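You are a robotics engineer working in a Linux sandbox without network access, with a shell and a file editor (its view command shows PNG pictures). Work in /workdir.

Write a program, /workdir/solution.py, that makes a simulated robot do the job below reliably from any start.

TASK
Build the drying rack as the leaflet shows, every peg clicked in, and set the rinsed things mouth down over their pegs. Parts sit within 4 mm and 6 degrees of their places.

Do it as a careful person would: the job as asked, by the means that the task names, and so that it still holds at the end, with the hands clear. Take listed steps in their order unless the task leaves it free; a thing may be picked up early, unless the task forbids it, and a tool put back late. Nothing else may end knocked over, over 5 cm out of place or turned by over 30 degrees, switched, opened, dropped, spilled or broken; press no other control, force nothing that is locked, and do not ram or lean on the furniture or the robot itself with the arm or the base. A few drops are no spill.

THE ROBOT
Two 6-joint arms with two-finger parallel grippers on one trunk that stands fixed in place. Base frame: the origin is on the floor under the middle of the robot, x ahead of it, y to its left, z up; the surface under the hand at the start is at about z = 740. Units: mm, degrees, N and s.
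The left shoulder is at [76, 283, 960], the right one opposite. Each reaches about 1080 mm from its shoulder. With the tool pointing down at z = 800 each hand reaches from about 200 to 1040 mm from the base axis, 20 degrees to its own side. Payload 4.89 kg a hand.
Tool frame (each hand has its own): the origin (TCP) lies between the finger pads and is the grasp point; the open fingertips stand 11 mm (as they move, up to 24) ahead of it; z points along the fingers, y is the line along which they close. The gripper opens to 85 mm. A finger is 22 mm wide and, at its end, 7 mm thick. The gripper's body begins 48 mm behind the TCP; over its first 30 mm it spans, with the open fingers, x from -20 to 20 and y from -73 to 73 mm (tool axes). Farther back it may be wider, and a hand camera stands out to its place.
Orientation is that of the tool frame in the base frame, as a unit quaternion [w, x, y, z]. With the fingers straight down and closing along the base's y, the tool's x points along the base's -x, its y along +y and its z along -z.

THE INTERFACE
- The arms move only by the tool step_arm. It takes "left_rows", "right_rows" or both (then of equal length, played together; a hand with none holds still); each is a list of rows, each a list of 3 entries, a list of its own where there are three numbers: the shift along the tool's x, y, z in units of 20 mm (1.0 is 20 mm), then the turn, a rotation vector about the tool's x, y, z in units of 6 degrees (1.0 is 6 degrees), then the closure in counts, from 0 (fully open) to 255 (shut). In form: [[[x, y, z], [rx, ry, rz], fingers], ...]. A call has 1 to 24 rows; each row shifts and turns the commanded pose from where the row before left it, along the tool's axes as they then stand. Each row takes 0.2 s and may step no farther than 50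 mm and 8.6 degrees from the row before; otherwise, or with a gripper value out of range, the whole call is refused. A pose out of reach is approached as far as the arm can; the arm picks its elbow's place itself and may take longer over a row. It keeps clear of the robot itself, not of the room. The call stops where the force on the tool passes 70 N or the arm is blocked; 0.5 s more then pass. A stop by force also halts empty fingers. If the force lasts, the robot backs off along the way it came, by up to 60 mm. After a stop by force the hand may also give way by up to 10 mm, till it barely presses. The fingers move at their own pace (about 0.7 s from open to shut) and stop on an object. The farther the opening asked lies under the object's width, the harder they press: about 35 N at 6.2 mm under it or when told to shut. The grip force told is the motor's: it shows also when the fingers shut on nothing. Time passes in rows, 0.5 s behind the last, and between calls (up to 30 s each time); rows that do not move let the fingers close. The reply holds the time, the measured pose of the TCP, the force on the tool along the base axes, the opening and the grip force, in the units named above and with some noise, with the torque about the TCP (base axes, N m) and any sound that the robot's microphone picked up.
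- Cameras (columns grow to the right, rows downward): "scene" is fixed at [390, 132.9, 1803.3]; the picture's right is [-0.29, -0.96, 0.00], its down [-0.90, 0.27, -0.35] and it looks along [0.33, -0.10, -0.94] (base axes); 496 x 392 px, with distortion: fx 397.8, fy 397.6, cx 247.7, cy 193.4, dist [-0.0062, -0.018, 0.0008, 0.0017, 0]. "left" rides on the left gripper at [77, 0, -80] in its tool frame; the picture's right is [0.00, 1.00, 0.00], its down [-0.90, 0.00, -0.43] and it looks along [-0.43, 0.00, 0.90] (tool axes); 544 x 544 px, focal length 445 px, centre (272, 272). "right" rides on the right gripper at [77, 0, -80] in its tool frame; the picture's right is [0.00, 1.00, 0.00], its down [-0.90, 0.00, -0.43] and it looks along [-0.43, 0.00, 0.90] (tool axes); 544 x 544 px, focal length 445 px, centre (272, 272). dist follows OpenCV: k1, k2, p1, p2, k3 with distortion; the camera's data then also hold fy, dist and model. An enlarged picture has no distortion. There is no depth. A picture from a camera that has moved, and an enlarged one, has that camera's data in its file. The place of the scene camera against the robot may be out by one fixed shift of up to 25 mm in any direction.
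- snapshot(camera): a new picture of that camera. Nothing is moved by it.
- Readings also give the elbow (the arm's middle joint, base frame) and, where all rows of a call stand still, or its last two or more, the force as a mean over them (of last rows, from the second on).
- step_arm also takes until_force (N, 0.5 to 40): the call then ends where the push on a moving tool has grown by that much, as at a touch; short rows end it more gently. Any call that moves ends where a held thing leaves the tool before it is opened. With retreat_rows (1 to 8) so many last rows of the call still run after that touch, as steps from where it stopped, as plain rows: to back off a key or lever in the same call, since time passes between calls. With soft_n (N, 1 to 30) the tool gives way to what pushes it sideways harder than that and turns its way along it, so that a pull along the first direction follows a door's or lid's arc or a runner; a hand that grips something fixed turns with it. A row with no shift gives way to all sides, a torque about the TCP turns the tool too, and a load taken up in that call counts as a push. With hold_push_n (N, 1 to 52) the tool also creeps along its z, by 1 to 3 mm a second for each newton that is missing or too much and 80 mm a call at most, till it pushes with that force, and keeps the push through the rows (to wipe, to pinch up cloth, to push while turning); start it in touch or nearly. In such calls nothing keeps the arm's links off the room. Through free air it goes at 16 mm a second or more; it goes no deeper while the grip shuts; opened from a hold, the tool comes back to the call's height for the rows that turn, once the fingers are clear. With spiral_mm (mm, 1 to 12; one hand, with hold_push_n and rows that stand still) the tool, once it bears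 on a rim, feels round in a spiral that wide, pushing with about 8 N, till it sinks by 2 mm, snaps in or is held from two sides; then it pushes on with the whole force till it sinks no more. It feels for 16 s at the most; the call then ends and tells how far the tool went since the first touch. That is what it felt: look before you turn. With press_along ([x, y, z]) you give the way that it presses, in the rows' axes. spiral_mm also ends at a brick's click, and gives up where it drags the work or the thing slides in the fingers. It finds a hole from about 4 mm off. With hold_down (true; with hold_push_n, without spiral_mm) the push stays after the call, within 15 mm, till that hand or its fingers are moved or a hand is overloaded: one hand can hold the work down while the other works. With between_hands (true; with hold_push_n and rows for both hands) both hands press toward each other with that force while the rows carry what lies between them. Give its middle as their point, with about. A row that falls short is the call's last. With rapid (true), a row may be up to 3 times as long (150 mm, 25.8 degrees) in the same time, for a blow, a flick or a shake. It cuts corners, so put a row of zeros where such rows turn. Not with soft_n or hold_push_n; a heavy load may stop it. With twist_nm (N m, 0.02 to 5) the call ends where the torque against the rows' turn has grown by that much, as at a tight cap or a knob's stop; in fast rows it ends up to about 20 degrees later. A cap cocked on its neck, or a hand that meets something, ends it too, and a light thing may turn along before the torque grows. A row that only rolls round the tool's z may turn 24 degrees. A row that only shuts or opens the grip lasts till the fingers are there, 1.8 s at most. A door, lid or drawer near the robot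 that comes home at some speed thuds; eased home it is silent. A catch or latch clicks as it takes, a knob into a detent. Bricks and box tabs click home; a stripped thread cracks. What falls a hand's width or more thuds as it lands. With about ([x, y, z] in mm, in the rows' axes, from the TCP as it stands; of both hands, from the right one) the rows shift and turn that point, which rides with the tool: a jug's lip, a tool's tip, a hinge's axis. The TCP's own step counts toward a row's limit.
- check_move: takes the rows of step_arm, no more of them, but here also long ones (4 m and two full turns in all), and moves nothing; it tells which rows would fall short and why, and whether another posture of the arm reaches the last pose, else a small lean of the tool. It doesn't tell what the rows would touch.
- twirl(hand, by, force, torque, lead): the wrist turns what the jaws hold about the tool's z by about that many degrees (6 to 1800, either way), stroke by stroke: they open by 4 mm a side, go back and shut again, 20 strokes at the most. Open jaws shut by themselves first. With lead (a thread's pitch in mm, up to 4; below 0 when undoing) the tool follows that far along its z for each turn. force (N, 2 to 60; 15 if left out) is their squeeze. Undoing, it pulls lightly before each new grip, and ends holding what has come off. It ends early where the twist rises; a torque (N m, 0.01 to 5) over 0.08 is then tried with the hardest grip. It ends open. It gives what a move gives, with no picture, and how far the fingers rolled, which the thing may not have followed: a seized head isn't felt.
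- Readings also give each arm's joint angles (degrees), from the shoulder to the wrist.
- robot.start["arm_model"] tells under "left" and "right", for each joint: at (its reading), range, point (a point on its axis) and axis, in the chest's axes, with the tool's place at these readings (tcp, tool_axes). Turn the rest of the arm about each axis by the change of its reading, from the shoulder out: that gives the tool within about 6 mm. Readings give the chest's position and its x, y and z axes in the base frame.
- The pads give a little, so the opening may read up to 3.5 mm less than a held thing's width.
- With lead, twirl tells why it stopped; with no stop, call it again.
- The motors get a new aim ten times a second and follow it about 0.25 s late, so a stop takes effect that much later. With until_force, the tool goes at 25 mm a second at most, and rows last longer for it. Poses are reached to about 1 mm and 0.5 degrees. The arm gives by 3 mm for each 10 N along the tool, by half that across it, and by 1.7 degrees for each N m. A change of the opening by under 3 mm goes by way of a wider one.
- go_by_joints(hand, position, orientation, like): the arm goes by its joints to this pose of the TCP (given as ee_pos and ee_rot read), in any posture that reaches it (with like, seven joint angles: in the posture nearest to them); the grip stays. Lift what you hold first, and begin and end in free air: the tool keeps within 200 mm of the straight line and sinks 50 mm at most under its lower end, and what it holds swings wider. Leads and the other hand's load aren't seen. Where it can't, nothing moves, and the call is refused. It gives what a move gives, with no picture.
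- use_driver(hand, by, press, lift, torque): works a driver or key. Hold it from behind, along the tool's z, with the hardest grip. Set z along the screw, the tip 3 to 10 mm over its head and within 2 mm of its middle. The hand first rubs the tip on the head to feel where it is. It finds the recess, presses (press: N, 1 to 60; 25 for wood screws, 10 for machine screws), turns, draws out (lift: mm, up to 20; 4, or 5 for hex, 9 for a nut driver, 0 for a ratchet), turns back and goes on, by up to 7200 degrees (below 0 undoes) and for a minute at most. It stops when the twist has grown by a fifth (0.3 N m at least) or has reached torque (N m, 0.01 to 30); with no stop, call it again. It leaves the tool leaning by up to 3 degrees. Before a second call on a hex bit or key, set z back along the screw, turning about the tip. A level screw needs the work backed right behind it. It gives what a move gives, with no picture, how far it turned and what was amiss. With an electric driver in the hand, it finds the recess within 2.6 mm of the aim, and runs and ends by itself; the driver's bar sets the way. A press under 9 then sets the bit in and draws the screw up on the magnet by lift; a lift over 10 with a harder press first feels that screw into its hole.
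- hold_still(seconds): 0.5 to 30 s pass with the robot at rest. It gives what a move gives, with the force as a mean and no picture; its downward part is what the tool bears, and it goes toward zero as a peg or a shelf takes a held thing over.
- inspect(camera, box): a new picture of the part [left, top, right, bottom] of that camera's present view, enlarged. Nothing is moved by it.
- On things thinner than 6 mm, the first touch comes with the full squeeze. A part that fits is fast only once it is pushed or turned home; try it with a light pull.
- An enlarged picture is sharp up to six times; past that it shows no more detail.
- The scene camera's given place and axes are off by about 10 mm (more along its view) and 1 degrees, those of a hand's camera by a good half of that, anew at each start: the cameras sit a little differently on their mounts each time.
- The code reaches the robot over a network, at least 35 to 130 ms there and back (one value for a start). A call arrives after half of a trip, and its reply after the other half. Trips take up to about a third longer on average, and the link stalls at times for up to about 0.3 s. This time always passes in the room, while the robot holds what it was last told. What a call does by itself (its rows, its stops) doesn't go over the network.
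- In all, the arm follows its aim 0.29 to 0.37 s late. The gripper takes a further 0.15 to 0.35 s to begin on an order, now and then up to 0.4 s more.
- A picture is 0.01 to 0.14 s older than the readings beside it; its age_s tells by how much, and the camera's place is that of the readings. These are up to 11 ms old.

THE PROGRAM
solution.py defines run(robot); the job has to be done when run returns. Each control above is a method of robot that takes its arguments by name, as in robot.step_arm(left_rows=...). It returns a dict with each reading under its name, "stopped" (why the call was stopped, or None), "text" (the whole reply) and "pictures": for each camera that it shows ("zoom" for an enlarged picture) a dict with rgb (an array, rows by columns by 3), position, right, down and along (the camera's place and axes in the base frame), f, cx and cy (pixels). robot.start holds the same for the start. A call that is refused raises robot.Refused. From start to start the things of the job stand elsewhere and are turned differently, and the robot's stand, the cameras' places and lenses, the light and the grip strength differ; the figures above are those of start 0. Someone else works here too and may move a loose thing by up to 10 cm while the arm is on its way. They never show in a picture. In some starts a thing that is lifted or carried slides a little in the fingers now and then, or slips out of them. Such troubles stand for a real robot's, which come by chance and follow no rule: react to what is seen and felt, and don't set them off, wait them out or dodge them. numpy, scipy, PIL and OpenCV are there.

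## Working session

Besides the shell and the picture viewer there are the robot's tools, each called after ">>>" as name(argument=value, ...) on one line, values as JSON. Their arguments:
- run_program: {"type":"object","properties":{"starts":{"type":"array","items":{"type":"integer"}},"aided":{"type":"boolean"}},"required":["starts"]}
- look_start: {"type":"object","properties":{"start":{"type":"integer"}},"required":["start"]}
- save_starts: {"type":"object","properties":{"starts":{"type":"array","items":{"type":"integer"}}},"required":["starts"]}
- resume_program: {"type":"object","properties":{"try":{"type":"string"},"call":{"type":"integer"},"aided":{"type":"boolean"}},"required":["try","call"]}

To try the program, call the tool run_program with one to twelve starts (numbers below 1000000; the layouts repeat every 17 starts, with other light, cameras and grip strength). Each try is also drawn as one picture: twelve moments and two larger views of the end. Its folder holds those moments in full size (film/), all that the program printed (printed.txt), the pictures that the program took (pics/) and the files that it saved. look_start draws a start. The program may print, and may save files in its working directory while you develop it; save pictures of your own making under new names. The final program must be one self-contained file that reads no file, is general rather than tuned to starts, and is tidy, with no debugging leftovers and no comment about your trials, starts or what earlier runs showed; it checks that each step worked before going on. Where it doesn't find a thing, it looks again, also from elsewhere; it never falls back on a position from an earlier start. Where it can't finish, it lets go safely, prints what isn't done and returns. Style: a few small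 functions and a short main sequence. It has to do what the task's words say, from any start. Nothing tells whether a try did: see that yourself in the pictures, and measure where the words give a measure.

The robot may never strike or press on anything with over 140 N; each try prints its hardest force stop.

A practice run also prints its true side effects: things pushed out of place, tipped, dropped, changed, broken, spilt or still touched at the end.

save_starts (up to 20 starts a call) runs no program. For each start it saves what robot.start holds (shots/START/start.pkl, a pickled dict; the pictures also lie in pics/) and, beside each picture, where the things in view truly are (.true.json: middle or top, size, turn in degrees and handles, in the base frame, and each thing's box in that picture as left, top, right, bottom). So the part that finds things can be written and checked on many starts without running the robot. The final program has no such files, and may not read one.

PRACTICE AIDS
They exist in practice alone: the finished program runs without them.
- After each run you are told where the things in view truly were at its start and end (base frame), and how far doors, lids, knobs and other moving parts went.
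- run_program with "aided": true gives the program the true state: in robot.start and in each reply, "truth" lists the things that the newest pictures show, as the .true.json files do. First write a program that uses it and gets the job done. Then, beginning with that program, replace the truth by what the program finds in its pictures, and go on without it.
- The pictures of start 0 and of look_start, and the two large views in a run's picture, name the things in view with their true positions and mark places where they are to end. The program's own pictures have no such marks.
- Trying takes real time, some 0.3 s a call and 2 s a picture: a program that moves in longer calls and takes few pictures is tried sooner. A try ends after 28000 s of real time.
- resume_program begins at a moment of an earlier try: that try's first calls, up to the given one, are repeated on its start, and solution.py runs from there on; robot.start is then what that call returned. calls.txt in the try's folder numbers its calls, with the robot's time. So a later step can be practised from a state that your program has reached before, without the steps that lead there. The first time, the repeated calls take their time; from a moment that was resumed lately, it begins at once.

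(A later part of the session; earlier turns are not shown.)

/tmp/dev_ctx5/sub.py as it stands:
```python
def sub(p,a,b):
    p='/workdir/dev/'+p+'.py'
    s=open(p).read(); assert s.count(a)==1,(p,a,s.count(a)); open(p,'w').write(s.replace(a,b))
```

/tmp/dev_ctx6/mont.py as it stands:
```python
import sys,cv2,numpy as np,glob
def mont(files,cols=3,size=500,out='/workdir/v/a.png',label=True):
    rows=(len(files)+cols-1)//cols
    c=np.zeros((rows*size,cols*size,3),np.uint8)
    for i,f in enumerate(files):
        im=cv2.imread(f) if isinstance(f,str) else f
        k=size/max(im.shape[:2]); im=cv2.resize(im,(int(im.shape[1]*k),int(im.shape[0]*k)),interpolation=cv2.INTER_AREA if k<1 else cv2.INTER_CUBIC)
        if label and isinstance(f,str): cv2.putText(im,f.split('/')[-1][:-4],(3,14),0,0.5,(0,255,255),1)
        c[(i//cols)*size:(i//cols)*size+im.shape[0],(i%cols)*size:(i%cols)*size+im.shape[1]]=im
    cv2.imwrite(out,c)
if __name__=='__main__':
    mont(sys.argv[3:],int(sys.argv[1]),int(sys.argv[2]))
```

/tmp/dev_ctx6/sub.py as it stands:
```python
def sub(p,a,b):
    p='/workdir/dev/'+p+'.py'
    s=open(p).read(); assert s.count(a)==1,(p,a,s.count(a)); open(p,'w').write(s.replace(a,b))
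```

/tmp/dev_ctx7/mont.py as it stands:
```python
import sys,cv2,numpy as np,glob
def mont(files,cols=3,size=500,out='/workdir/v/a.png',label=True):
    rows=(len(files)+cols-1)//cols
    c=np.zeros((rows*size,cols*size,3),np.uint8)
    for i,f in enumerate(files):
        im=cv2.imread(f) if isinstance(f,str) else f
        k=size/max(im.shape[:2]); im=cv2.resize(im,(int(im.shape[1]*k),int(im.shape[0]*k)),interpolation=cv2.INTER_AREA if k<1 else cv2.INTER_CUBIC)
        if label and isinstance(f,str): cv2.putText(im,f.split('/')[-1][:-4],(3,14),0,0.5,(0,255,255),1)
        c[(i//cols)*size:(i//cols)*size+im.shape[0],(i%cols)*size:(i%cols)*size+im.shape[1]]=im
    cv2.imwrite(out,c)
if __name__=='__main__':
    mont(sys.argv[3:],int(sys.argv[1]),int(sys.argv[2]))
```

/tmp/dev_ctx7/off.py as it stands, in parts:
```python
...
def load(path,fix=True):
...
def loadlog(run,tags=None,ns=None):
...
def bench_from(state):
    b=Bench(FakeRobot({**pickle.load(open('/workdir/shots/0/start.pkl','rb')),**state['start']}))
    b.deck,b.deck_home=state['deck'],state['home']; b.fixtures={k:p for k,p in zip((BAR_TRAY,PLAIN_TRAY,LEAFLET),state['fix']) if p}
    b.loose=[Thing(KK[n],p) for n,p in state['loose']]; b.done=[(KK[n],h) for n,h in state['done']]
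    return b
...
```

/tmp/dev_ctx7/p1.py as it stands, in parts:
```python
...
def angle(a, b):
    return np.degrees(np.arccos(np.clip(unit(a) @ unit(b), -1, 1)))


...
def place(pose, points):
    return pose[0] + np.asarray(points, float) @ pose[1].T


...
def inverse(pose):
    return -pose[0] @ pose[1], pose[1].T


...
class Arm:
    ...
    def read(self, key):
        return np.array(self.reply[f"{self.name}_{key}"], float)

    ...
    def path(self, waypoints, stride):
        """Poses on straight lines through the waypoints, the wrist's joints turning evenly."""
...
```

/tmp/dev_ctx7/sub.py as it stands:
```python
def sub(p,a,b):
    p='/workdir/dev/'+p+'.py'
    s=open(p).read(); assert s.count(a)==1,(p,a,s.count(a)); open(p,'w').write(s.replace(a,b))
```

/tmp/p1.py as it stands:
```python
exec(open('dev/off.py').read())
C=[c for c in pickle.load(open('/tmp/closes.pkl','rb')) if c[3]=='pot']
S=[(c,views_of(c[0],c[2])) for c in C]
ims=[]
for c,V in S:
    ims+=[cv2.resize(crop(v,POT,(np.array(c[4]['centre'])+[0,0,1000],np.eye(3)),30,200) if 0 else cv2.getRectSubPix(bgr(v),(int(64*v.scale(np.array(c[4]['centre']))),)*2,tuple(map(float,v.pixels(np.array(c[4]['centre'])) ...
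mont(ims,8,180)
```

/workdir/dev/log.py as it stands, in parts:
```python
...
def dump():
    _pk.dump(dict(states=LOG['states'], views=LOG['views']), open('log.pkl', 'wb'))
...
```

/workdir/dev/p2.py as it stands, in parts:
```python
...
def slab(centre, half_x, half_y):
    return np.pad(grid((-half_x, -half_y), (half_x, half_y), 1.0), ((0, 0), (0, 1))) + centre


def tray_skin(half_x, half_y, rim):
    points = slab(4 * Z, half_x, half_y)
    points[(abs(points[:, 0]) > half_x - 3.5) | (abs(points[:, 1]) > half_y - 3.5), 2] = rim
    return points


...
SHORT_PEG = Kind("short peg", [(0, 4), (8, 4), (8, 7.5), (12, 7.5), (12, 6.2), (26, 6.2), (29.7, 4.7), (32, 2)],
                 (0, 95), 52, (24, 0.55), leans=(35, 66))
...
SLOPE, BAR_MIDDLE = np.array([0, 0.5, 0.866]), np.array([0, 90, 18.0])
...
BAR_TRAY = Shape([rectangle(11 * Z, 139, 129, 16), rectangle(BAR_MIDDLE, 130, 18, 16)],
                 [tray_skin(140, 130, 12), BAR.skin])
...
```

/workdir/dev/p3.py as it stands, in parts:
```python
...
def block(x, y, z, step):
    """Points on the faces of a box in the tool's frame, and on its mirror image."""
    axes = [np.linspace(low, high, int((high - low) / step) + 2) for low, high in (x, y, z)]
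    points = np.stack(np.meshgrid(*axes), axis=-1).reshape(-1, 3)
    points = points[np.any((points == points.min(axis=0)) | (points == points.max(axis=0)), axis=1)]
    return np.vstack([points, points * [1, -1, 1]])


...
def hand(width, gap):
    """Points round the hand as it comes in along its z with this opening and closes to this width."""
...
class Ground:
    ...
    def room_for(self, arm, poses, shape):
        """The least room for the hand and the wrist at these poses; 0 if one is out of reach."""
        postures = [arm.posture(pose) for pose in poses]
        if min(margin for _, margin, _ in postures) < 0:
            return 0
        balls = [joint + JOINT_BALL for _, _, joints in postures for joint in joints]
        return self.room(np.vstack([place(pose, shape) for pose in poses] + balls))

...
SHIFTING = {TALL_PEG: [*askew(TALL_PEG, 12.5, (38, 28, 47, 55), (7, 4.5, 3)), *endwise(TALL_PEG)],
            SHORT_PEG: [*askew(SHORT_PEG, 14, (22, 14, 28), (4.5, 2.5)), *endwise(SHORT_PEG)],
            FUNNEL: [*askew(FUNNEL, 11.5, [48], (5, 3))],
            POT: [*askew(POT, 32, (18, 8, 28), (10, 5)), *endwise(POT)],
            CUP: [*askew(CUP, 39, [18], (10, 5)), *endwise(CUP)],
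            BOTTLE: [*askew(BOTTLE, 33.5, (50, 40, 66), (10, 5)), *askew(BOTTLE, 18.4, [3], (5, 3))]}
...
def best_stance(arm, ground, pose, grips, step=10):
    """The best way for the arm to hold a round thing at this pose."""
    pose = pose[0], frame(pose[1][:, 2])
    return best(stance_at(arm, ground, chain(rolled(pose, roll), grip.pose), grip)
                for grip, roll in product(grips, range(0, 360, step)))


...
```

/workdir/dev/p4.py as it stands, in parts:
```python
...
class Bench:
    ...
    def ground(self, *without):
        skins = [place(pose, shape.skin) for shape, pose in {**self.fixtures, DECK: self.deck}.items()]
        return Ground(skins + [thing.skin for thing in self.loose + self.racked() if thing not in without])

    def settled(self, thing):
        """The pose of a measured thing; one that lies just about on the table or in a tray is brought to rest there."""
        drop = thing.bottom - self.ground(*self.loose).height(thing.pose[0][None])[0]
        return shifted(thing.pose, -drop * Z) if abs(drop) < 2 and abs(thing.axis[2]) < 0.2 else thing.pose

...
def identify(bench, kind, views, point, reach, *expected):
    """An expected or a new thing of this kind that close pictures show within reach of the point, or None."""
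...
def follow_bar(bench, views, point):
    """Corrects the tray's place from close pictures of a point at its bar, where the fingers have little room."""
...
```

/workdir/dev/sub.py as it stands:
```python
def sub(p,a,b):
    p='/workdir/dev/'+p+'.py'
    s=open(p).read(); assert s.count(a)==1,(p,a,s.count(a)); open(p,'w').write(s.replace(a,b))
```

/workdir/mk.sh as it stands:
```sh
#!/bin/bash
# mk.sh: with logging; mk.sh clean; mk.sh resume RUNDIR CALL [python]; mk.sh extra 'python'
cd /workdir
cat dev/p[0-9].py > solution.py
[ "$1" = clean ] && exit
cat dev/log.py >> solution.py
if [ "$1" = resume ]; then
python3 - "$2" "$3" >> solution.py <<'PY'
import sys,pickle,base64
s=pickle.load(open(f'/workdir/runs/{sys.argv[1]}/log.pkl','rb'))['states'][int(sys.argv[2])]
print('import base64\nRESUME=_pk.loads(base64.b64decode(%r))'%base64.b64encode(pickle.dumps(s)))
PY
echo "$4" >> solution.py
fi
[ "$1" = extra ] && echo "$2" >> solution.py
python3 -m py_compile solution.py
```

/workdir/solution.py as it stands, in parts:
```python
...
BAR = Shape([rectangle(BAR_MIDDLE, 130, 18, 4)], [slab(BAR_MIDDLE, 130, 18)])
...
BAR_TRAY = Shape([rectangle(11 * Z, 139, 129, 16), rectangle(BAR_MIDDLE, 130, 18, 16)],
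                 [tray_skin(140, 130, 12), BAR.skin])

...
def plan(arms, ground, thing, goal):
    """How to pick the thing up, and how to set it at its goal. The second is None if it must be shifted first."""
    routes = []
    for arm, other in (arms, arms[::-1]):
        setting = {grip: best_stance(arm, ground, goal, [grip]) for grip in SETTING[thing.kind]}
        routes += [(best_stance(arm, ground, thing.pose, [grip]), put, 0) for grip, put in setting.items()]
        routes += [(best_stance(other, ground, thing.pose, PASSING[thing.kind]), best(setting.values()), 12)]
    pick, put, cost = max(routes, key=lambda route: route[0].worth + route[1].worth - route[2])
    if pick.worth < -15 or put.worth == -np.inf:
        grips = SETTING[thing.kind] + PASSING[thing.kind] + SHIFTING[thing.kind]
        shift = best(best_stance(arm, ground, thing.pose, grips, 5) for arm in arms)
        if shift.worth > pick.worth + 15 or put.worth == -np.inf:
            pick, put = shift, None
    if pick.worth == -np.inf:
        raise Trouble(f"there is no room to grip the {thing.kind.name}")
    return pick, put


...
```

```bash
cd /workdir; cat dev/p1.py; time python3 /tmp/a.py
```

```text
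"""Build the drying rack and set the rinsed things mouth down over its pegs.

The hand cameras are calibrated on the deck's slots, and every thing is found by fitting its outline to their pictures.
A height map of all that stands on the table decides the grips and the ways. Each part is looked at once it is set.

Lengths are in mm and angles in degrees. A pose is a pair (position, rotation matrix) in the base frame.
"""
from contextlib import suppress
from dataclasses import dataclass
from functools import lru_cache
from itertools import combinations, pairwise, product

import cv2
import numpy as np
from scipy.optimize import least_squares
from scipy.spatial.transform import Rotation

X, Y, Z = np.eye(3)
TABLE = 740.0
OPEN = 86.5
DOWN = np.diag([-1.0, 1.0, -1.0])


class Trouble(Exception):
    """A step did not work out."""


# ---------------------------------------------------------------- geometry

def unit(v):
    return v / np.maximum(np.linalg.norm(v, axis=-1, keepdims=True), 1e-9)


def turn(axis, degrees=1.0):
    return Rotation.from_rotvec(np.asarray(axis, float) * degrees, degrees=True).as_matrix()


def angle(a, b):
    return np.degrees(np.arccos(np.clip(unit(a) @ unit(b), -1, 1)))


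def gap_xy(a, b):
    return np.hypot(*(np.asarray(a)[:2] - np.asarray(b)[:2]))


def yaw_of(pose):
    return np.degrees(np.arctan2(pose[1][1, 0], pose[1][0, 0]))


def frame(axis):
    """A rotation whose z is the axis and whose y is level."""
    y = np.cross(Z, axis)
    y = unit(y) if np.linalg.norm(y) > 1e-6 else Y
    return np.column_stack([np.cross(y, axis), y, axis])


def aligned(rotation, axis):
    """The rotation, tipped the shortest way to bring its z onto the axis."""
    return turn(unit(np.cross(rotation[:, 2], axis)), angle(rotation[:, 2], axis)) @ rotation


def place(pose, points):
    return pose[0] + np.asarray(points, float) @ pose[1].T


def lowest(pose, points):
    return place(pose, points)[:, 2].min()


def chain(a, b):
    return place(a, b[0]), a[1] @ b[1]


def inverse(pose):
    return -pose[0] @ pose[1], pose[1].T


def shifted(pose, by):
    return pose[0] + by, pose[1]


def backed(pose, distance):
    return shifted(pose, -distance * pose[1][:, 2])


def rolled(pose, degrees):
    return pose[0], pose[1] @ turn(Z, degrees)


def nudged(pose, step):
    """The pose after a shift (step[:3]) and a turn (step[3:]) along its own axes."""
    return chain(pose, (step[:3], turn(step[3:])))


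# ---------------------------------------------------------------- arms

UPPER_ARM, FOREARM, WRIST_OFFSET, WRIST_LINK, TOOL_LENGTH = 425, 392, 134, 100, 242
CAMERA = np.array([77, 0, -80.0]), np.column_stack([Y, (-0.903, 0, -0.43), (-0.43, 0, 0.903)])


def counts(gap):
    return int(np.clip((OPEN - gap) / 0.342, 0, 255))


def tip_reach(gap):
    """How far the fingertips stand ahead of the TCP at this opening."""
    return np.interp(gap, [0, 11, 31, 52, 70, 85], [24, 24.3, 23.5, 20.5, 16.3, 11])


class Arm:
    """One arm: its kinematics, its camera's correction and the thing that it holds, in the tool's frame."""

    def __init__(self, robot, name):
        self.robot, self.name, self.side = robot, name, 1 if name == "left" else -1
        self.base = np.add(robot.start["chest position"], robot.start["arm_model"][name]["point"][0])
        self.reply, self.gap, self.held = robot.start, OPEN, None
        self.lens, self.balance = np.zeros(6), np.ones(3, np.float32)

    def read(self, key):
        return np.array(self.reply[f"{self.name}_{key}"], float)

    @property
    def pose(self):
        return self.read("ee_pos"), Rotation.from_quat(np.roll(self.read("ee_rot"), -1)).as_matrix()

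    @property
    def grips(self):
        """Whether something keeps the fingers from closing as far as they were told to."""
        return self.read("finger_gap") > self.gap + 2 and self.read("finger_force") > 3

    def bearing(self, point):
        return np.degrees(np.arctan2(point[1] - self.base[1], point[0] - self.base[0]))

    def posture(self, pose):
        """The wrist's heading, pitch, swing and roll; the room to the nearest joint limit; the wrist's joints."""
        along = pose[1][:, 2]
        v = pose[0] - TOOL_LENGTH * along - self.base
        heading = np.arctan2(v[1], v[0]) + self.side * np.arcsin(min(1, WRIST_OFFSET / np.hypot(v[0], v[1])))
        c, s = np.cos(heading), np.sin(heading)
        ahead, aside = along[0] * c + along[1] * s, along[1] * c - along[0] * s
        pitch = np.arctan2(-ahead, -along[2])
        link = np.array([c * np.cos(pitch), s * np.cos(pitch), -np.sin(pitch)])
        out, up = v[0] * c + v[1] * s - WRIST_LINK * np.cos(pitch), v[2] - WRIST_LINK * link[2]
        span = (out ** 2 + up ** 2 - UPPER_ARM ** 2 - FOREARM ** 2) / (2 * UPPER_ARM * FOREARM)
        elbow = np.arccos(min(max(span, -1), 1))
        shoulder = np.arctan2(out, up) - np.arctan2(FOREARM * np.sin(elbow), UPPER_ARM + FOREARM * np.cos(elbow))
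        roll = np.arctan2(-link @ pose[1][:, 1], -link @ pose[1][:, 0])
        wrist = np.degrees([heading, pitch, np.arcsin(min(max(aside, -1), 1)), roll])
        elbow, bend = np.degrees([elbow, shoulder + elbow - pitch])
        margin = min(elbow - 14, 150 - elbow, bend + 55, 262 - bend, 72 - abs(wrist[2]), 172 - abs(wrist[3]))
        return wrist, margin, self.base + [v, v - WRIST_LINK * link, (out * c, out * s, up)]

    def path(self, waypoints, stride):
        """Poses on straight lines through the waypoints, the wrist's joints turning evenly."""
        poses = []
        for start, end in pairwise(waypoints):
            a, b = self.posture(start)[0], self.posture(end)[0]
            way = end[0] - start[0]
            n = int(max(np.linalg.norm(way) / stride, np.abs(b - a).sum() / 8.2)) + 1
            poses += [(start[0] + way * t, orientation(a + (b - a) * t)) for t in np.arange(1, n + 1) / n]
        return poses

    def row(self, start, end):
        shift, rotation = chain(inverse(start), end)
        twist = Rotation.from_matrix(rotation).as_rotvec(degrees=True)
        return [(shift / 20).tolist(), (twist / 6).tolist(), counts(self.gap)]

    def move(self, *waypoints, stride=45.0, **options):
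        """Runs through the waypoints. Returns why the move stopped early, if it did."""
        poses = [self.pose] + self.path((self.pose, *waypoints), stride)
        rows = [self.row(start, end) for start, end in pairwise(poses)]
        for i in range(0, len(rows), 24):
            if stopped := self.step(rows[i:i + 24], **options):
                return stopped
        return None

    def step(self, rows, **options):
        try:
            self.reply = self.robot.step_arm(**{f"{self.name}_rows": rows}, **options)
        except self.robot.Refused as refusal:
            raise Trouble(refusal) from refusal
        return self.reply["stopped"] or ("out of reach" if "out of reach" in self.reply["text"] else None)

    def go(self, *waypoints, **options):
        """A move that has to get to its end."""
        if stopped := self.move(*waypoints, **options):
            raise Trouble(stopped)

    def creep(self, pose, points=(24 * Z,), within=0.5, **options):
        """Closes in on a pose by short moves, till these points of the tool are in place or the move is stopped."""
        for _ in range(4 + int(np.linalg.norm(pose[0] - self.pose[0]) / 9)):
            way = pose[0] - self.pose[0]
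            if np.linalg.norm((place(pose, points) - place(self.pose, points)) * (1, 1, 0.5), axis=1).max() < within:
                break
            if stopped := self.move((self.pose[0] + unit(way) * min(9, np.linalg.norm(way)), pose[1]), **options):
                return stopped
        return None

    def stay(self, rows=1, **options):
        return self.step([[[0, 0, 0], [0, 0, 0], counts(self.gap)]] * rows, **options)

    def fingers(self, gap):
        """Sets the opening and returns the one reached."""
        self.gap = gap
        self.stay()
        return float(self.read("finger_gap"))

    def look(self, at=None, radius=None):
        """A picture of the hand's camera: the whole view, or enlarged round a point."""
        if at is None:
            return View(self.robot.snapshot(camera=self.name)["pictures"][self.name], self)
        x, y, depth = place(inverse(nudged(chain(self.pose, CAMERA), self.lens)), at)
        half = int(np.clip(445 * radius / depth, 46, 272))
        u, v = np.clip(272 + 445 * np.array([x, y]) / depth, half, 544 - half).astype(int).tolist()
        reply = self.robot.inspect(camera=self.name, box=[u - half, v - half, u + half, v + half])
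        return View(reply["pictures"]["zoom"], self)

    def viewpoint(self, target, distance, yaw=0, lean=0, swing=0, across=0, down=0):
        """The tool pose from which the camera sees the target, or a point beside it, in the middle of its view."""
        rotation = orientation([self.bearing(target) + self.side * yaw, lean, self.side * swing, 0])
        return target - rotation @ place(CAMERA, (-self.side * across, -down, distance)), rotation


def orientation(wrist):
    heading, pitch, swing, roll = wrist
    return Rotation.from_euler("ZYX", [heading, pitch, swing], degrees=True).as_matrix() @ turn(Z, roll) @ DOWN


# ---------------------------------------------------------------- pictures

class View:
    """A picture of a hand's camera, with the camera's place as corrected."""

    def __init__(self, picture, arm):
        self.raw, self.balance, self.size = picture["rgb"], arm.balance, np.array(picture["rgb"].shape[1::-1])
        self.f, self.centre = picture["f"], np.array([picture["cx"], picture["cy"]]) - 0.5
        axes = np.column_stack([picture["right"], picture["down"], picture["along"]])
        self.stated = np.array(picture["position"], float), Rotation.from_matrix(axes).as_matrix()
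        self.pose = nudged(self.stated, arm.lens)

    @property
    def rgb(self):
        return cv2.GaussianBlur(np.float32(self.raw), (0, 0), 0.6) * self.balance

    @property
    def gray(self):
        return self.rgb @ np.full(3, 1 / 3, np.float32) + 1

    def pixels(self, points, pose=None):
        position, axes = pose or self.pose
        local = (points - position) @ axes
        return self.centre + self.f * local[..., :2] / np.maximum(local[..., 2:], 1)

    def shows(self, points):
        pixels = self.pixels(points)
        return np.all((pixels > 2) & (pixels < self.size - 3), axis=-1)

    def sample(self, image, points):
        """The values of an image of this view at these points; 0 where they do not show."""
        u, v = np.clip(self.pixels(points), 0, self.size - 1).astype(int).T
        return (image[v, u].T * self.shows(points)).T

    def rays(self, pixels):
        flat = (np.asarray(pixels, float) - self.centre) / self.f
        return unit(np.concatenate([flat, np.ones_like(flat[..., :1])], axis=-1) @ self.pose[1].T)

    def on_level(self, pixels, z):
        rays = self.rays(pixels)
        return self.pose[0] + rays * (z - self.pose[0][2]) / np.minimum(rays[..., 2:], -1e-3)

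    def scale(self, point):
        """Pixels for one mm at this point."""
        return self.f / max((point - self.pose[0]) @ self.pose[1][:, 2], 1)


def blobs(mask, least=6):
    """The pixel coordinates of each connected patch."""
    count, labels, stats, _ = cv2.connectedComponentsWithStats(mask.astype(np.uint8))
    for i in range(1, count):
        left, top, width, height, area = stats[i]
        if area >= least:
            yield np.argwhere(labels[top:top + height, left:left + width] == i)[:, ::-1] + [left, top]


# ---------------------------------------------------------------- the deck

DECK_TOP = TABLE + 20
SLOTS = np.array([(side * (40 + 12 * i), 7, 0) for side in (-1, 1) for i in range(7)], float)
HOLES = np.array([(x, 44, 0) for x in (-90, -30, 30, 90)] + [(x, -40, 0) for x in (-80, 0, 80)], float)
FIN = np.array([0, 6, 22.0])


def deck_marks(view, z):
    """The pixels of the middles of dark slots and of round holes in a pale surface at this height."""
    gray, size = view.gray, int(14 * view.f / (view.pose[0][2] - z)) | 1
    paper = cv2.morphologyEx(gray, cv2.MORPH_CLOSE, np.ones((size, size), np.uint8))
    ink = 1 - gray / paper
    slots, holes = [], []
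    for pixels in blobs((ink > 0.3) & (paper > 70)):
        if pixels.min() < 2 or np.any(pixels > view.size - 3):
            continue
        points = view.on_level(pixels, z)
        narrow, long = np.sqrt(12 * np.abs(np.linalg.eigvalsh(np.cov(points[:, :2].T))))
        middle = view.pixels(np.average(points, axis=0, weights=ink[pixels[:, 1], pixels[:, 0]]))
        if 22.5 < long < 30 and 1.5 < narrow < 5.5:
            slots.append(middle)
        elif 4 < narrow and long < 10:
            holes.append(middle)
    return np.reshape(slots, (-1, 2)), np.reshape(holes, (-1, 2))


def distances(a, b):
    return np.linalg.norm(a[:, None] - b[None], axis=2)


def spot_deck(view, z=DECK_TOP):
    """The rough pose of the deck from its slots and holes in one picture, or None."""
    marks = deck_marks(view, z)
    best, pose = 0, None
    if len(marks[0]) < 6 or len(marks[1]) < 2:
        return None
    for level in z + np.arange(-12, 13, 4):
        slots, holes = (view.on_level(pixels, level) for pixels in marks)
        for i, j in np.argwhere(abs(distances(slots, slots) - 48) < 1.5):
            rotation = turn(Z, np.degrees(np.arctan2(*(slots[j] - slots[i])[1::-1])))
            for slot in SLOTS:
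                guess = slots[i] - rotation @ slot, rotation
                slot_hits = np.clip(1.1 - distances(place(guess, SLOTS), slots).min(axis=1) / 5, 0, 1).sum()
                hole_hits = np.clip(1.5 - distances(place(guess, HOLES), holes).min(axis=1) / 6, 0, 1).sum()
                if slot_hits > 5 and hole_hits > 1.5 and slot_hits + hole_hits > best:
                    best, pose = slot_hits + hole_hits, guess
    return pose


def match_slots(view, deck):
    """The slots that show near where this deck pose has them: their deck coordinates and pixels."""
    pixels = deck_marks(view, deck[0][2])[0]
    apart = distances(view.on_level(pixels, deck[0][2]), place(deck, SLOTS))
    near = apart.min(axis=1) < 4
    return SLOTS[apart.argmin(axis=1)[near]], pixels[near]


def calibrate(arm, views):
    """Corrects the place and the colours of the arm's camera from pictures of the deck. Returns the deck's pose."""
    seen = [(view, deck) for view in views if (deck := spot_deck(view))]
    if len(seen) < 4:
        raise Trouble("the deck shows in too few pictures")
    matches = [(view, *match_slots(view, deck)) for view, deck in seen]

    def misses(x):
        deck = nudged(seen[0][1], x[6:])
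        parts = [(view.pixels(place(deck, slots), nudged(view.stated, x[:6])) - pixels).ravel()
                 for view, slots, pixels in matches]
        return np.concatenate(parts + [x[:3] / 100, x[3:6] / 10, x[9:10]])

    fit = least_squares(misses, least_squares(misses, np.zeros(12)).x, loss="cauchy", f_scale=0.5)
    if np.median(abs(fit.fun)) > 0.6:
        raise Trouble("the pictures of the deck disagree")
    beside = [view.sample(view.rgb, place(deck, SLOTS - 25 * Y)) for view, deck in seen]
    white = np.median(unit(np.vstack(beside)), axis=0)
    arm.lens, arm.balance = fit.x[:6], arm.balance / white * white.mean()
    return nudged(seen[0][1], fit.x[6:])
033_start78 2 z 751.8 751.2 [-109.87  120.06   12.41  -78.48  114.32    9.92]
   w-92 cost 26 gap 42 room 2 tilt 25 ends [ -4.49 -15.61  21.36  -9.5   16.    21.36] bar gap 0.5 rim gap 1.4
   w-99 cost 17 gap 50 room 1 tilt 25 ends [ -2.99 -15.61  18.86  -8.    16.    18.86] bar gap -1.5 rim gap -1.4
027_start61 2 z 751.2 751.2 [-110.08  120.39   12.3   -78.71  114.46   10.12]
   w-97 cost 21 gap 50 room 1 tilt 15 ends [ -8.   -16.    21.36  -8.    16.    21.36] bar gap -2.1 rim gap -0.8
   w-97 cost 26 gap 37 room 2 tilt 25 ends [ -4.49 -15.61  21.36  -9.5   16.    21.36] bar gap 0.6 rim gap 1.1
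034_start78 2 z 752.0 751.2 [-110.01  120.36   12.21  -78.7   114.04   10.29]
   w-98 cost 19 gap 50 room 1 tilt 15 ends [ -2.99 -15.61  20.36  -8.    16.    20.36] bar gap 0.0 rim gap -1.4
   w-99 cost 24 gap 50 room 1 tilt 15 ends [ -9.5  -16.    20.36  -9.5   16.    20.36] bar gap -1.1 rim gap -1.4
034_start95 2 z 751.8 751.2 [-110.02  120.35   12.29  -78.71  114.11   10.15]
   w-101 cost 22 gap 50 room 1 tilt 15 ends [ -2.99 -15.61  21.36  -8.    16.    21.36] bar gap -0.0 rim gap -0.6
   w-102 cost 23 gap 50 room 1 tilt 15 ends [ -4.49 -15.61  20.36  -9.5   16.    20.36] bar gap 1.6 rim gap -1.6
034_start112 2 z 751.4 751.2 [-109.81  120.28   12.35  -78.46  114.27   10.02]
   w-87 cost 26 gap 50 room 2 tilt 25 ends [ -4.49 -15.61  21.36  -9.5   16.    21.36] bar gap 0.1 rim gap 1.0
   w-98 cost 17 gap 50 room 1 tilt 25 ends [ -2.99 -15.61  18.86  -8.    16.    18.86] bar gap -1.4 rim gap -1.7
034_start129 2 z 751.6 751.2 [-109.8   120.06   12.29  -78.42  114.19   10.14]
   w-91 cost 26 gap 42 room 2 tilt 25 ends [ -4.49 -15.61  21.36  -9.5   16.    21.36] bar gap 0.3 rim gap 1.1
   w-96 cost 23 gap 37 room 2 tilt 30 ends [ -4.49 -15.61  20.36  -9.5   16.    20.36] bar gap -0.4 rim gap 0.4
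034_start146 2 z 751.5 751.2 [-109.61  120.2    12.36  -78.31  114.02   10.  ]
   w-98 cost 17 gap 50 room 1 tilt 25 ends [ -2.99 -15.61  18.86  -8.    16.    18.86] bar gap -2.0 rim gap -1.6
   w-99 cost 19 gap 50 room 1 tilt 20 ends [ -2.99 -15.61  20.36  -8.    16.    20.36] bar gap -1.0 rim gap -0.4
034_start163 2 z 752.0 751.2 [-109.41  119.97   12.4   -78.02  114.28    9.94]
   w-92 cost 26 gap 42 room 2 tilt 25 ends [ -4.49 -15.61  21.36  -9.5   16.    21.36] bar gap 0.4 rim gap 1.5
   w-99 cost 17 gap 50 room 1 tilt 25 ends [ -2.99 -15.61  18.86  -8.    16.    18.86] bar gap -1.5 rim gap -1.4
real	0m39.859s
user	0m41.029s
sys	0m0.843s
```

```bash
cd /workdir; cp -r dev /tmp/dev_ctx8; cat dev/off.py; cat > /tmp/b.py <<'EOF'
exec(open('/workdir/dev/off.py').read())
import time,re,pickle,os
cases=[]
if os.path.exists('/tmp/groove.pkl'): cases=pickle.load(open('/tmp/groove.pkl','rb'))
else:
  for run,n in (('033_start78',344),('027_start61',276),('034_start78',208),('034_start95',180),('034_start112',203),('034_start129',180),('034_start146',168),('034_start163',164)):
    V,S=loadlog(run,ns=range(n-1,n+3),tags=('examine',)); k=max(k for k in S if k<=n); b=bench_from(S[k]); views=list(V.values())
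    t=max((t for t in b.loose if t.kind is SHORT_PEG),key=lambda t:t.pose[0][1]); f=identify(b,SHORT_PEG,views,t.pose[0],18,t)
    follow_bar(b,views,f.pose[0]); t.pose=b.settled(f); P=b.fixtures[BAR_TRAY]
    cases.append((run,S[k],t.pose,P))
  pickle.dump(cases,open('/tmp/groove.pkl','wb'))
import sys
RIM,WIDE,STEP=map(float,sys.argv[1:4])
BAR_TRAY.skin=np.vstack([tray_skin(140,130,RIM),slab(BAR_MIDDLE,130,18+WIDE)])
for run,st,pose,P in cases:
    b=bench_from(st); t=max((t for t in b.loose if t.kind is SHORT_PEG),key=lambda t:t.pose[0][1]); t.pose=pose; b.fixtures[BAR_TRAY]=P
    g=b.ground(t); res=[]
    for grip in SHIFTING[SHORT_PEG]:
        s=best_stance(b.arms[0],g,t.pose,[grip],int(STEP))
        if s.worth>-np.inf: res.append(s)
    print(run,len(res))
    for s in sorted(res,key=lambda s:-s.worth)[:2]:
        loc=place(inverse(s.pose),t.ends)
        h=place(inverse(P),place(s.pose,np.vstack([block((-11,11),(16,s.gap/2+7.5),(5,23.4),.5)])))
        low=h[h[:,2]<18]; 
        print(f"   w{s.worth:.0f} cost {s.grip.cost:.0f} gap {s.gap} room {g.room_for(b.arms[0],[s.pose],hand(s.grip.width,s.gap))} tilt {angle(s.pose[1][:,2],-Z):.0f}",'ends',loc.ravel(),'bar gap',(low[:,1].min()-108).round(1),'rim gap',(h[(h[:,1]>127)&(h[:,1]<130)][:,2].min(initial=99)-12).round(1))
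EOF
python3 /tmp/b.py 10.5 0 5; echo; python3 /tmp/b.py 10.5 1 5
```

```text
"offline helpers"
import sys,json,pickle,glob,os,types,cv2,numpy as np
sys.path.insert(0,'/workdir/dev')
from mont import mont
np.set_printoptions(precision=2,suppress=True,linewidth=170)
def source():
    return ''.join(open(f).read() for f in sorted(glob.glob('/workdir/dev/p[0-9].py')))
exec(compile(source(),'sol','exec'))
class FakeRobot:
    def __init__(s,start): s.start=start
def start_views(s):
    d=pickle.load(open(f'/workdir/shots/{s}/start.pkl','rb')); r=FakeRobot(d)
    arms={h:Arm(r,h) for h in('left','right')}
    return arms,{h:View(d['pictures'][h],arms[h]) for h in arms}
def truth0(s):
    T={}
    for c in ['scene','left','right']:
        for t in json.load(open(f'/workdir/shots/{s}/pics/000_{c}.true.json'))['things']: T[(t['name'],tuple(t['centre']))]=t
    return list(T.values())
def yaw(R): return np.degrees(np.arctan2(R[1,0],R[0,0]))
class FakeArm:
    def __init__(s,v,base):
        s.name=v['hand']; s.lens=v['lens']; s.balance=v['balance']; s.reply=v['reply']
    read=Arm.read; pose=Arm.pose
def load(path,fix=True):
    "views of a collection run; with fix, each with its hand's final lens"
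    d=pickle.load(open(path+'/data.pkl','rb')); out=[]
    last={}
    for v in d['views']: last[v['hand']]=(v['lens'],v['balance'])
    LENS=pickle.load(open('/workdir/dev/lens.pkl','rb')); n=int(path.split('start')[1])
    for h in last:
        if (n,h) in LENS and os.path.basename(path)[:3] in('011','012','013'): last[h]=(LENS[n,h],last[h][1])
    for v in d['views']:
        a=FakeArm(v,None)
        if fix: a.lens,a.balance=last[v['hand']]
        w=View(v['pic'],a); w.tag=v['tag']; w.truth=v['truth']; w.hand=v['hand']; w.raw=v['pic']['rgb']; out.append(w)
    return d['start'],out
def bgr(v): return np.ascontiguousarray(np.clip(v.rgb,0,255).astype(np.uint8)[...,::-1])
RUNS={int(p.split('start')[1]):p for p in sorted(glob.glob('/workdir/runs/01[123]_*'))}
RUNS[24]='/workdir/runs/012_start24'
def all_truth(V,st=None):
    "latest truth of the survey and close views"
    T={}
    for v in V:
        if v.tag in('survey','calR') or isinstance(v.tag,tuple):
            for t in v.truth or []: T[(t['name'],)+tuple(np.round(np.array(t['centre'][:2])/8))]=t
    out=[]
    for t in T.values():
        if not any(o['name']==t['name'] and gap_xy(o['centre'],t['centre'])<6 for o in out): out.append(t)
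    return out
KN={'tall peg':TALL_PEG,'short peg':SHORT_PEG,'yellow funnel':FUNNEL,'lens pot':POT,'measuring cup':CUP,'rinsed bottle':BOTTLE}
def things_truth(s,V):
    T=[]
    for t in all_truth(V)+truth0(s)+truth0(s%17):
        if t['name'] in KN and not any(o['name']==t['name'] and gap_xy(o['centre'],t['centre'])<6 for o in T): T.append(t)
    return T
def draw(v,shape,pose,im=None,k=1,col=(0,0,255)):
    im=bgr(v) if im is None else im
    eye=(v.pose[0]-pose[0])@pose[1]
    o,sp=shape.outline(eye[None]); o=o[0].T; o=o[abs(o[:,3:6]).sum(1)>0]
    for q in v.pixels(place((pose[0],pose[1]@np.reshape(sp,(3,3))),o[:,:3])): cv2.circle(im,tuple(((q+.5)*k*8-4).round().astype(int).clip(-9999,99999).tolist()),10,col,-1,cv2.LINE_AA,3)
    return im
def crop(v,shape,pose,h=45,n=380,gamma=.7):
    k=3 if v.f<600 else 1
    im=cv2.resize((255*(bgr(v)/255.)**gamma).astype(np.uint8),None,fx=k,fy=k,interpolation=cv2.INTER_CUBIC); draw(v,shape,pose,im,k)
    u=v.pixels(pose[0])*k; h=h*v.scale(pose[0])*k
    return cv2.warpAffine(im,np.array([[2*h/n,0,u[0]-h],[0,2*h/n,u[1]-h]]),(n,n),flags=cv2.WARP_INVERSE_MAP|cv2.INTER_LINEAR)
def seeing(views,p): return [v for v in views if np.all(abs(v.pixels(np.array(p))-272)<262)]
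def fixtures_truth(s,V):
    T=all_truth(V)+truth0(s)+truth0(s%17)+truth0(s%17+17)
    for v in V: T+=v.truth or []
    out={}
    for t in T:
        if t['name'] not in KN and 'size' in t: out.setdefault(t['name'],t)
    return out
def rect(v,P,z,hx,hy,r=.4,g=.6):
    u,w=np.meshgrid(np.arange(-hx,hx,r),np.arange(hy,-hy,-r))
    q=v.pixels(place(P,np.dstack([u,w,0*u+z-P[0][2]]))).astype(np.float32)
    im=cv2.remap((255*(bgr(v)/255.)**g).astype(np.uint8),q[...,0],q[...,1],cv2.INTER_CUBIC)
    for a in range(-150,151,10):
        cv2.line(im,(int((a+hx)/r),0),(int((a+hx)/r),20 if a%50==0 else 8),(0,0,255)); cv2.line(im,(0,int((hy-a)/r)),(20 if a%50==0 else 8,int((hy-a)/r)),(0,0,255))
    return im
def bench_of(s):
    b=Bench(FakeRobot(pickle.load(open(f'/workdir/shots/{s}/start.pkl','rb'))))
    b.deck,fx,th=pickle.load(open(f'/tmp/bench{s}.pkl','rb')); b.fixtures=dict(zip((BAR_TRAY,PLAIN_TRAY,LEAFLET),fx)); b.loose=[Thing(KN[n],p) for n,p in th]
    return b
KK={k.name:k for k in KN.values()}
def loadlog(run,tags=None,ns=None):
    "views of a logged run, by call number"
    path=glob.glob(f'/workdir/runs/{run}*')[0] if '_start' not in run else f'/workdir/runs/{run}'
    d=pickle.load(open(path+'/log.pkl','rb')); files=[f for f in sorted(glob.glob(path+'/pics/*.png'),key=lambda f:int(os.path.basename(f).split('_')[0])) if not os.path.basename(f).startswith('000')]
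    files=files[len(files)-len(d['views']):]; out={}
    for v,f in zip(d['views'],files):
        if tags and v['tag'] not in tags or ns and v['n'] not in ns: continue
        a=types.SimpleNamespace(lens=v['lens'],balance=v['balance'])
        w=View({**v['pic'],'rgb':cv2.imread(f)[...,::-1]},a); w.__dict__.update(n=v['n'],tag=v['tag'],truth=v['truth'],hand=v['hand'],tool=v['pose'],held=v['held'],file=f); out[v['n']]=w
    return out,d['states']
def bench_from(state):
    b=Bench(FakeRobot({**pickle.load(open('/workdir/shots/0/start.pkl','rb')),**state['start']}))
    b.deck,b.deck_home=state['deck'],state['home']; b.fixtures={k:p for k,p in zip((BAR_TRAY,PLAIN_TRAY,LEAFLET),state['fix']) if p}
    b.loose=[Thing(KK[n],p) for n,p in state['loose']]; b.done=[(KK[n],h) for n,h in state['done']]
    return b
def dataset(key):
    "key: 17..33 (old collection) or '1','2'.. (run 021). Returns survey views, bench with fixtures, truth"
    if isinstance(key,str):
        V,S=loadlog(f'021_start{key}',tags=('survey',)); V=list(V.values()); b=bench_from(S[max(S)]); s=int(key)
        so=[k for k in RUNS if k%17==s%17][0]; T=pickle.load(open(f'/tmp/truth{so}.pkl','rb'))
    else:
        _,V=load(RUNS[key]); T=things_truth(key,V); pickle.dump(T,open(f'/tmp/truth{key}.pkl','wb')); V=[v for v in V if v.tag=='survey']
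        b=Bench(FakeRobot(pickle.load(open('/workdir/shots/0/start.pkl','rb'))))
        b.deck=pickle.load(open(f'/tmp/bench{key}.pkl','rb'))[0] if os.path.exists(f'/tmp/bench{key}.pkl') else (np.array([600,-80,760.]),turn(Z,-90))
    f=f'/tmp/fix{key!r}.pkl'
    if not os.path.exists(f):
        dark = dark_spots(V, grid((400, -600), (950, 600), 10))
        bar = locate(BAR_TRAY, V, dark, range(0, 360, 5))
        pickle.dump([bar, locate(PLAIN_TRAY, V, dark[np.linalg.norm(dark - bar[0][:2], axis=1) > 230], range(0, 180, 5)), locate(LEAFLET, V, grid((600, -500), (1050, 500), 12), range(-114, -65, 4))],open(f,'wb'))
    b.fixtures=dict(zip((BAR_TRAY,PLAIN_TRAY,LEAFLET),pickle.load(open(f,'rb'))))
    return V,b,T
def close_sets():
    out=[]
    for key,t,ds in pickle.load(open('/tmp/close.pkl','rb')):
        vs=[]
        for d in ds:
            v=View.__new__(View); v.__dict__.update(d); vs.append(v)
        out.append((key,t,vs))
    return out
_LC={}
def views_of(run,ns):
    if run not in _LC:
        d=pickle.load(open(f'/workdir/runs/{run}/log.pkl','rb')); files=[f for f in sorted(glob.glob(f'/workdir/runs/{run}/pics/*.png'),key=lambda f:int(os.path.basename(f).split('_')[0])) if not os.path.basename(f).startswith('000')]
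        _LC.clear(); _LC[run]={v['n']:(v,f) for v,f in zip(d['views'],files[len(files)-len(d['views']):])}
    out=[]
    for n in ns:
        v,f=_LC[run][n]
        w=View({**v['pic'],'rgb':cv2.imread(f)[...,::-1]},types.SimpleNamespace(lens=v['lens'],balance=v['balance'])); w.__dict__.update(n=v['n'],tag=v['tag'],truth=v['truth'],hand=v['hand'],tool=v['pose'],held=v['held'],file=f); out.append(w)
    return out
033_start78 24
   w-85 cost 23 gap 50 room 2 tilt 25 ends [ -4.49 -15.61  20.36  -9.5   16.    20.36] bar gap 0.3 rim gap 0.2
   w-87 cost 26 gap 50 room 2 tilt 20 ends [ -4.49 -15.61  21.36  -9.5   16.    21.36] bar gap 1.1 rim gap 0.4
027_start61 21
   w-60 cost 26 gap 42 room 3 tilt 20 ends [ -4.49 -15.61  21.36  -9.5   16.    21.36] bar gap 1.5 rim gap 0.6
   w-81 cost 22 gap 50 room 2 tilt 15 ends [ -2.99 -15.61  21.36  -8.    16.    21.36] bar gap 0.5 rim gap -0.8
034_start78 21
   w-65 cost 26 gap 37 room 3 tilt 15 ends [ -4.49 -15.61  21.36  -9.5   16.    21.36] bar gap 1.9 rim gap -0.3
   w-88 cost 23 gap 42 room 2 tilt 25 ends [ -4.49 -15.61  20.36  -9.5   16.    20.36] bar gap 0.2 rim gap -0.4
034_start95 20
   w-86 cost 26 gap 50 room 2 tilt 20 ends [ -4.49 -15.61  21.36  -9.5   16.    21.36] bar gap 0.8 rim gap 0.5
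   w-88 cost 23 gap 42 room 2 tilt 25 ends [ -4.49 -15.61  20.36  -9.5   16.    20.36] bar gap 0.1 rim gap -0.2
034_start112 19
   w-85 cost 23 gap 50 room 2 tilt 25 ends [ -4.49 -15.61  20.36  -9.5   16.    20.36] bar gap 0.1 rim gap -0.1
   w-86 cost 26 gap 50 room 2 tilt 20 ends [ -4.49 -15.61  21.36  -9.5   16.    21.36] bar gap 0.9 rim gap 0.6
034_start129 22
   w-84 cost 23 gap 50 room 2 tilt 20 ends [ -4.49 -15.61  20.36  -9.5   16.    20.36] bar gap 1.1 rim gap -0.4
   w-85 cost 22 gap 42 room 2 tilt 15 ends [ -2.99 -15.61  21.36  -8.    16.    21.36] bar gap 0.5 rim gap -0.6
034_start146 20
   w-84 cost 23 gap 50 room 2 tilt 25 ends [ -4.49 -15.61  20.36  -9.5   16.    20.36] bar gap -0.2 rim gap -0.0
   w-86 cost 26 gap 50 room 2 tilt 20 ends [ -4.49 -15.61  21.36  -9.5   16.    21.36] bar gap 0.6 rim gap 0.6
034_start163 20
   w-85 cost 23 gap 50 room 2 tilt 25 ends [ -4.49 -15.61  20.36  -9.5   16.    20.36] bar gap 0.3 rim gap 0.3
   w-87 cost 26 gap 50 room 2 tilt 20 ends [ -4.49 -15.61  21.36  -9.5   16.    21.36] bar gap 1.1 rim gap 0.4

033_start78 16
   w-98 cost 17 gap 50 room 1 tilt 20 ends [ -2.99 -15.61  18.86  -8.    16.    18.86] bar gap -0.5 rim gap -2.3
   w-99 cost 19 gap 50 room 1 tilt 16 ends [ -2.99 -15.61  20.36  -8.    16.    20.36] bar gap 0.4 rim gap -2.1
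027_start61 20
   w-90 cost 26 gap 42 room 2 tilt 20 ends [ -4.49 -15.61  21.36  -9.5   16.    21.36] bar gap 1.5 rim gap 0.6
   w-94 cost 23 gap 37 room 2 tilt 20 ends [ -4.49 -15.61  20.36  -9.5   16.    20.36] bar gap 1.6 rim gap -0.5
034_start78 16
   w-85 cost 26 gap 50 room 2 tilt 15 ends [ -4.49 -15.61  21.36  -9.5   16.    21.36] bar gap 1.6 rim gap -0.4
   w-93 cost 23 gap 37 room 2 tilt 20 ends [ -4.49 -15.61  20.36  -9.5   16.    20.36] bar gap 1.2 rim gap -0.6
034_start95 13
   w-98 cost 19 gap 50 room 1 tilt 15 ends [ -2.99 -15.61  20.36  -8.    16.    20.36] bar gap -0.0 rim gap -1.6
   w-100 cost 22 gap 50 room 1 tilt 11 ends [ -2.99 -15.61  21.36  -8.    16.    21.36] bar gap 0.8 rim gap -2.0
034_start112 17
   w-97 cost 17 gap 50 room 1 tilt 20 ends [ -2.99 -15.61  18.86  -8.    16.    18.86] bar gap -0.7 rim gap -2.1
   w-98 cost 19 gap 50 room 1 tilt 16 ends [ -2.99 -15.61  20.36  -8.    16.    20.36] bar gap 0.3 rim gap -1.9
034_start129 19
   w-88 cost 23 gap 42 room 2 tilt 20 ends [ -4.49 -15.61  20.36  -9.5   16.    20.36] bar gap 1.2 rim gap -0.4
   w-97 cost 17 gap 50 room 1 tilt 20 ends [ -2.99 -15.61  18.86  -8.    16.    18.86] bar gap -0.5 rim gap -2.0
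034_start146 17
   w-100 cost 22 gap 50 room 1 tilt 11 ends [ -2.99 -15.61  21.36  -8.    16.    21.36] bar gap 0.7 rim gap -2.3
   w-101 cost 26 gap 50 room 1 tilt 11 ends [ -9.5  -16.    21.36  -9.5   16.    21.36] bar gap -0.3 rim gap -2.3
034_start163 18
   w-101 cost 22 gap 50 room 1 tilt 11 ends [ -2.99 -15.61  21.36  -8.    16.    21.36] bar gap 1.2 rim gap -2.5
   w-102 cost 17 gap 42 room 1 tilt 20 ends [ -2.99 -15.61  18.86  -8.    16.    18.86] bar gap -0.4 rim gap -2.2
```

```bash
cd /workdir; python3 /tmp/b.py 9.5 1 5 | awk 'NR%3!=0'; echo; python3 /tmp/b.py 10 0.5 5| awk 'NR%3!=0'; echo; python3 /tmp/b.py 10 0 3| awk 'NR%3!=0'; python3 - <<'EOF'
import json,glob
for f in glob.glob('/workdir/shots/10/pics/000_scene.true.json'):
    for t in json.load(open(f))['things']:
        if 'size' in t: print(t['name'],t['centre'],t['size'])
EOF
```

```text
033_start78 22
   w-86 cost 26 gap 50 room 2 tilt 16 ends [ -4.49 -15.61  21.36  -9.5   16.    21.36] bar gap 1.9 rim gap -1.1
027_start61 24
   w-84 cost 23 gap 50 room 2 tilt 20 ends [ -4.49 -15.61  20.36  -9.5   16.    20.36] bar gap 1.3 rim gap -0.5
034_start78 21
   w-82 cost 23 gap 50 room 2 tilt 15 ends [ -4.49 -15.61  20.36  -9.5   16.    20.36] bar gap 1.6 rim gap -1.4
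034_start95 18
   w-82 cost 23 gap 50 room 2 tilt 15 ends [ -4.49 -15.61  20.36  -9.5   16.    20.36] bar gap 1.6 rim gap -1.6
034_start112 19
   w-84 cost 23 gap 50 room 2 tilt 20 ends [ -4.49 -15.61  20.36  -9.5   16.    20.36] bar gap 0.9 rim gap -0.5
034_start129 23
   w-85 cost 26 gap 50 room 2 tilt 15 ends [ -4.49 -15.61  21.36  -9.5   16.    21.36] bar gap 1.8 rim gap -0.7
034_start146 19
   w-89 cost 26 gap 42 room 2 tilt 16 ends [ -4.49 -15.61  21.36  -9.5   16.    21.36] bar gap 1.7 rim gap -0.7
034_start163 21
   w-86 cost 26 gap 50 room 2 tilt 16 ends [ -4.49 -15.61  21.36  -9.5   16.    21.36] bar gap 2.0 rim gap -1.1

033_start78 22
   w-60 cost 26 gap 42 room 3 tilt 16 ends [ -4.49 -15.61  21.36  -9.5   16.    21.36] bar gap 2.1 rim gap -1.0
027_start61 22
   w-59 cost 26 gap 42 room 3 tilt 15 ends [ -4.49 -15.61  21.36  -9.5   16.    21.36] bar gap 2.2 rim gap -0.7
034_start78 20
   w-85 cost 26 gap 50 room 2 tilt 15 ends [ -4.49 -15.61  21.36  -9.5   16.    21.36] bar gap 1.6 rim gap -0.4
034_start95 20
   w-83 cost 23 gap 50 room 2 tilt 20 ends [ -4.49 -15.61  20.36  -9.5   16.    20.36] bar gap 0.8 rim gap -0.6
034_start112 24
   w-65 cost 26 gap 37 room 3 tilt 16 ends [ -4.49 -15.61  21.36  -9.5   16.    21.36] bar gap 2.1 rim gap -0.8
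034_start129 21
   w-84 cost 23 gap 50 room 2 tilt 20 ends [ -4.49 -15.61  20.36  -9.5   16.    20.36] bar gap 1.1 rim gap -0.4
034_start146 22
   w-85 cost 26 gap 50 room 2 tilt 16 ends [ -4.49 -15.61  21.36  -9.5   16.    21.36] bar gap 1.5 rim gap -0.9
034_start163 23
   w-84 cost 23 gap 50 room 2 tilt 20 ends [ -4.49 -15.61  20.36  -9.5   16.    20.36] bar gap 1.1 rim gap -0.7

033_start78 26
   w-58 cost 23 gap 42 room 3 tilt 21 ends [ -4.49 -15.61  20.36  -9.5   16.    20.36] bar gap 1.1 rim gap -0.4
027_start61 25
   w-53 cost 23 gap 50 room 3 tilt 18 ends [ -4.49 -15.61  20.36  -9.5   16.    20.36] bar gap 1.6 rim gap -1.0
034_start78 25
   w-65 cost 26 gap 37 room 3 tilt 15 ends [ -4.49 -15.61  21.36  -9.5   16.    21.36] bar gap 1.9 rim gap -0.3
034_start95 22
   w-53 cost 23 gap 50 room 3 tilt 18 ends [ -4.49 -15.61  20.36  -9.5   16.    20.36] bar gap 1.1 rim gap -0.8
034_start112 24
   w-55 cost 26 gap 50 room 3 tilt 16 ends [ -4.49 -15.61  21.36  -9.5   16.    21.36] bar gap 1.8 rim gap -0.9
034_start129 25
   w-53 cost 23 gap 50 room 3 tilt 18 ends [ -4.49 -15.61  20.36  -9.5   16.    20.36] bar gap 1.4 rim gap -0.9
034_start146 23
   w-59 cost 26 gap 42 room 3 tilt 16 ends [ -4.49 -15.61  21.36  -9.5   16.    21.36] bar gap 1.7 rim gap -0.7
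034_start163 25
   w-60 cost 26 gap 42 room 3 tilt 16 ends [ -4.49 -15.61  21.36  -9.5   16.    21.36] bar gap 2.1 rim gap -1.0
drip tray [615.0, -88.0, 748.0] [256.0, 156.0, 16.0]
peg deck [540.0, 277.0, 765.0] [246.0, 146.0, 38.0]
rinsed bottle [821.0, -373.0, 780.0] [34.0, 34.0, 80.0]
rinsed bottle [721.0, -409.0, 784.0] [34.0, 34.0, 80.0]
rinsed bottle [517.0, -557.0, 780.0] [34.0, 34.0, 80.0]
rinsed bottle [838.0, -447.0, 780.0] [34.0, 34.0, 80.0]
measuring cup [636.0, -321.0, 765.0] [41.0, 41.0, 42.0]
yellow funnel [395.0, -200.0, 768.0] [51.0, 51.0, 56.0]
lens pot [478.0, -88.0, 758.0] [32.0, 32.0, 36.0]
tall peg [817.0, 311.0, 771.0] [22.0, 22.0, 62.0]
tall peg [785.0, 400.0, 771.0] [22.0, 22.0, 62.0]
tall peg [489.0, 87.0, 771.0] [22.0, 22.0, 62.0]
tall peg [790.0, 210.0, 771.0] [22.0, 22.0, 62.0]
short peg [844.0, 228.0, 756.0] [15.0, 15.0, 32.0]
short peg [572.0, 95.0, 756.0] [15.0, 15.0, 32.0]
short peg [766.0, 320.0, 751.0] [15.0, 15.0, 32.0]
```

```bash
cd /workdir; python3 - <<'EOF'
exec(open('dev/sub.py').read())
sub('p2','[tray_skin(140, 130, 12), BAR.skin])','[tray_skin(140, 130, 10), BAR.skin])')
sub('p3','thing.pose, grips, 5) for arm in arms)','thing.pose, grips, 3) for arm in arms)')
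EOF
./mk.sh extra "ONLY=[4,5,6]"; tail -3 solution.py
```

```text
        LOG['drop'] = int(_rng.integers(0, 22 if a[0][0].name in ('tall peg', 'short peg', 'funnel') else 55))
    return _persist2(bench, step, *a, **k)
ONLY=[4,5,6]
```

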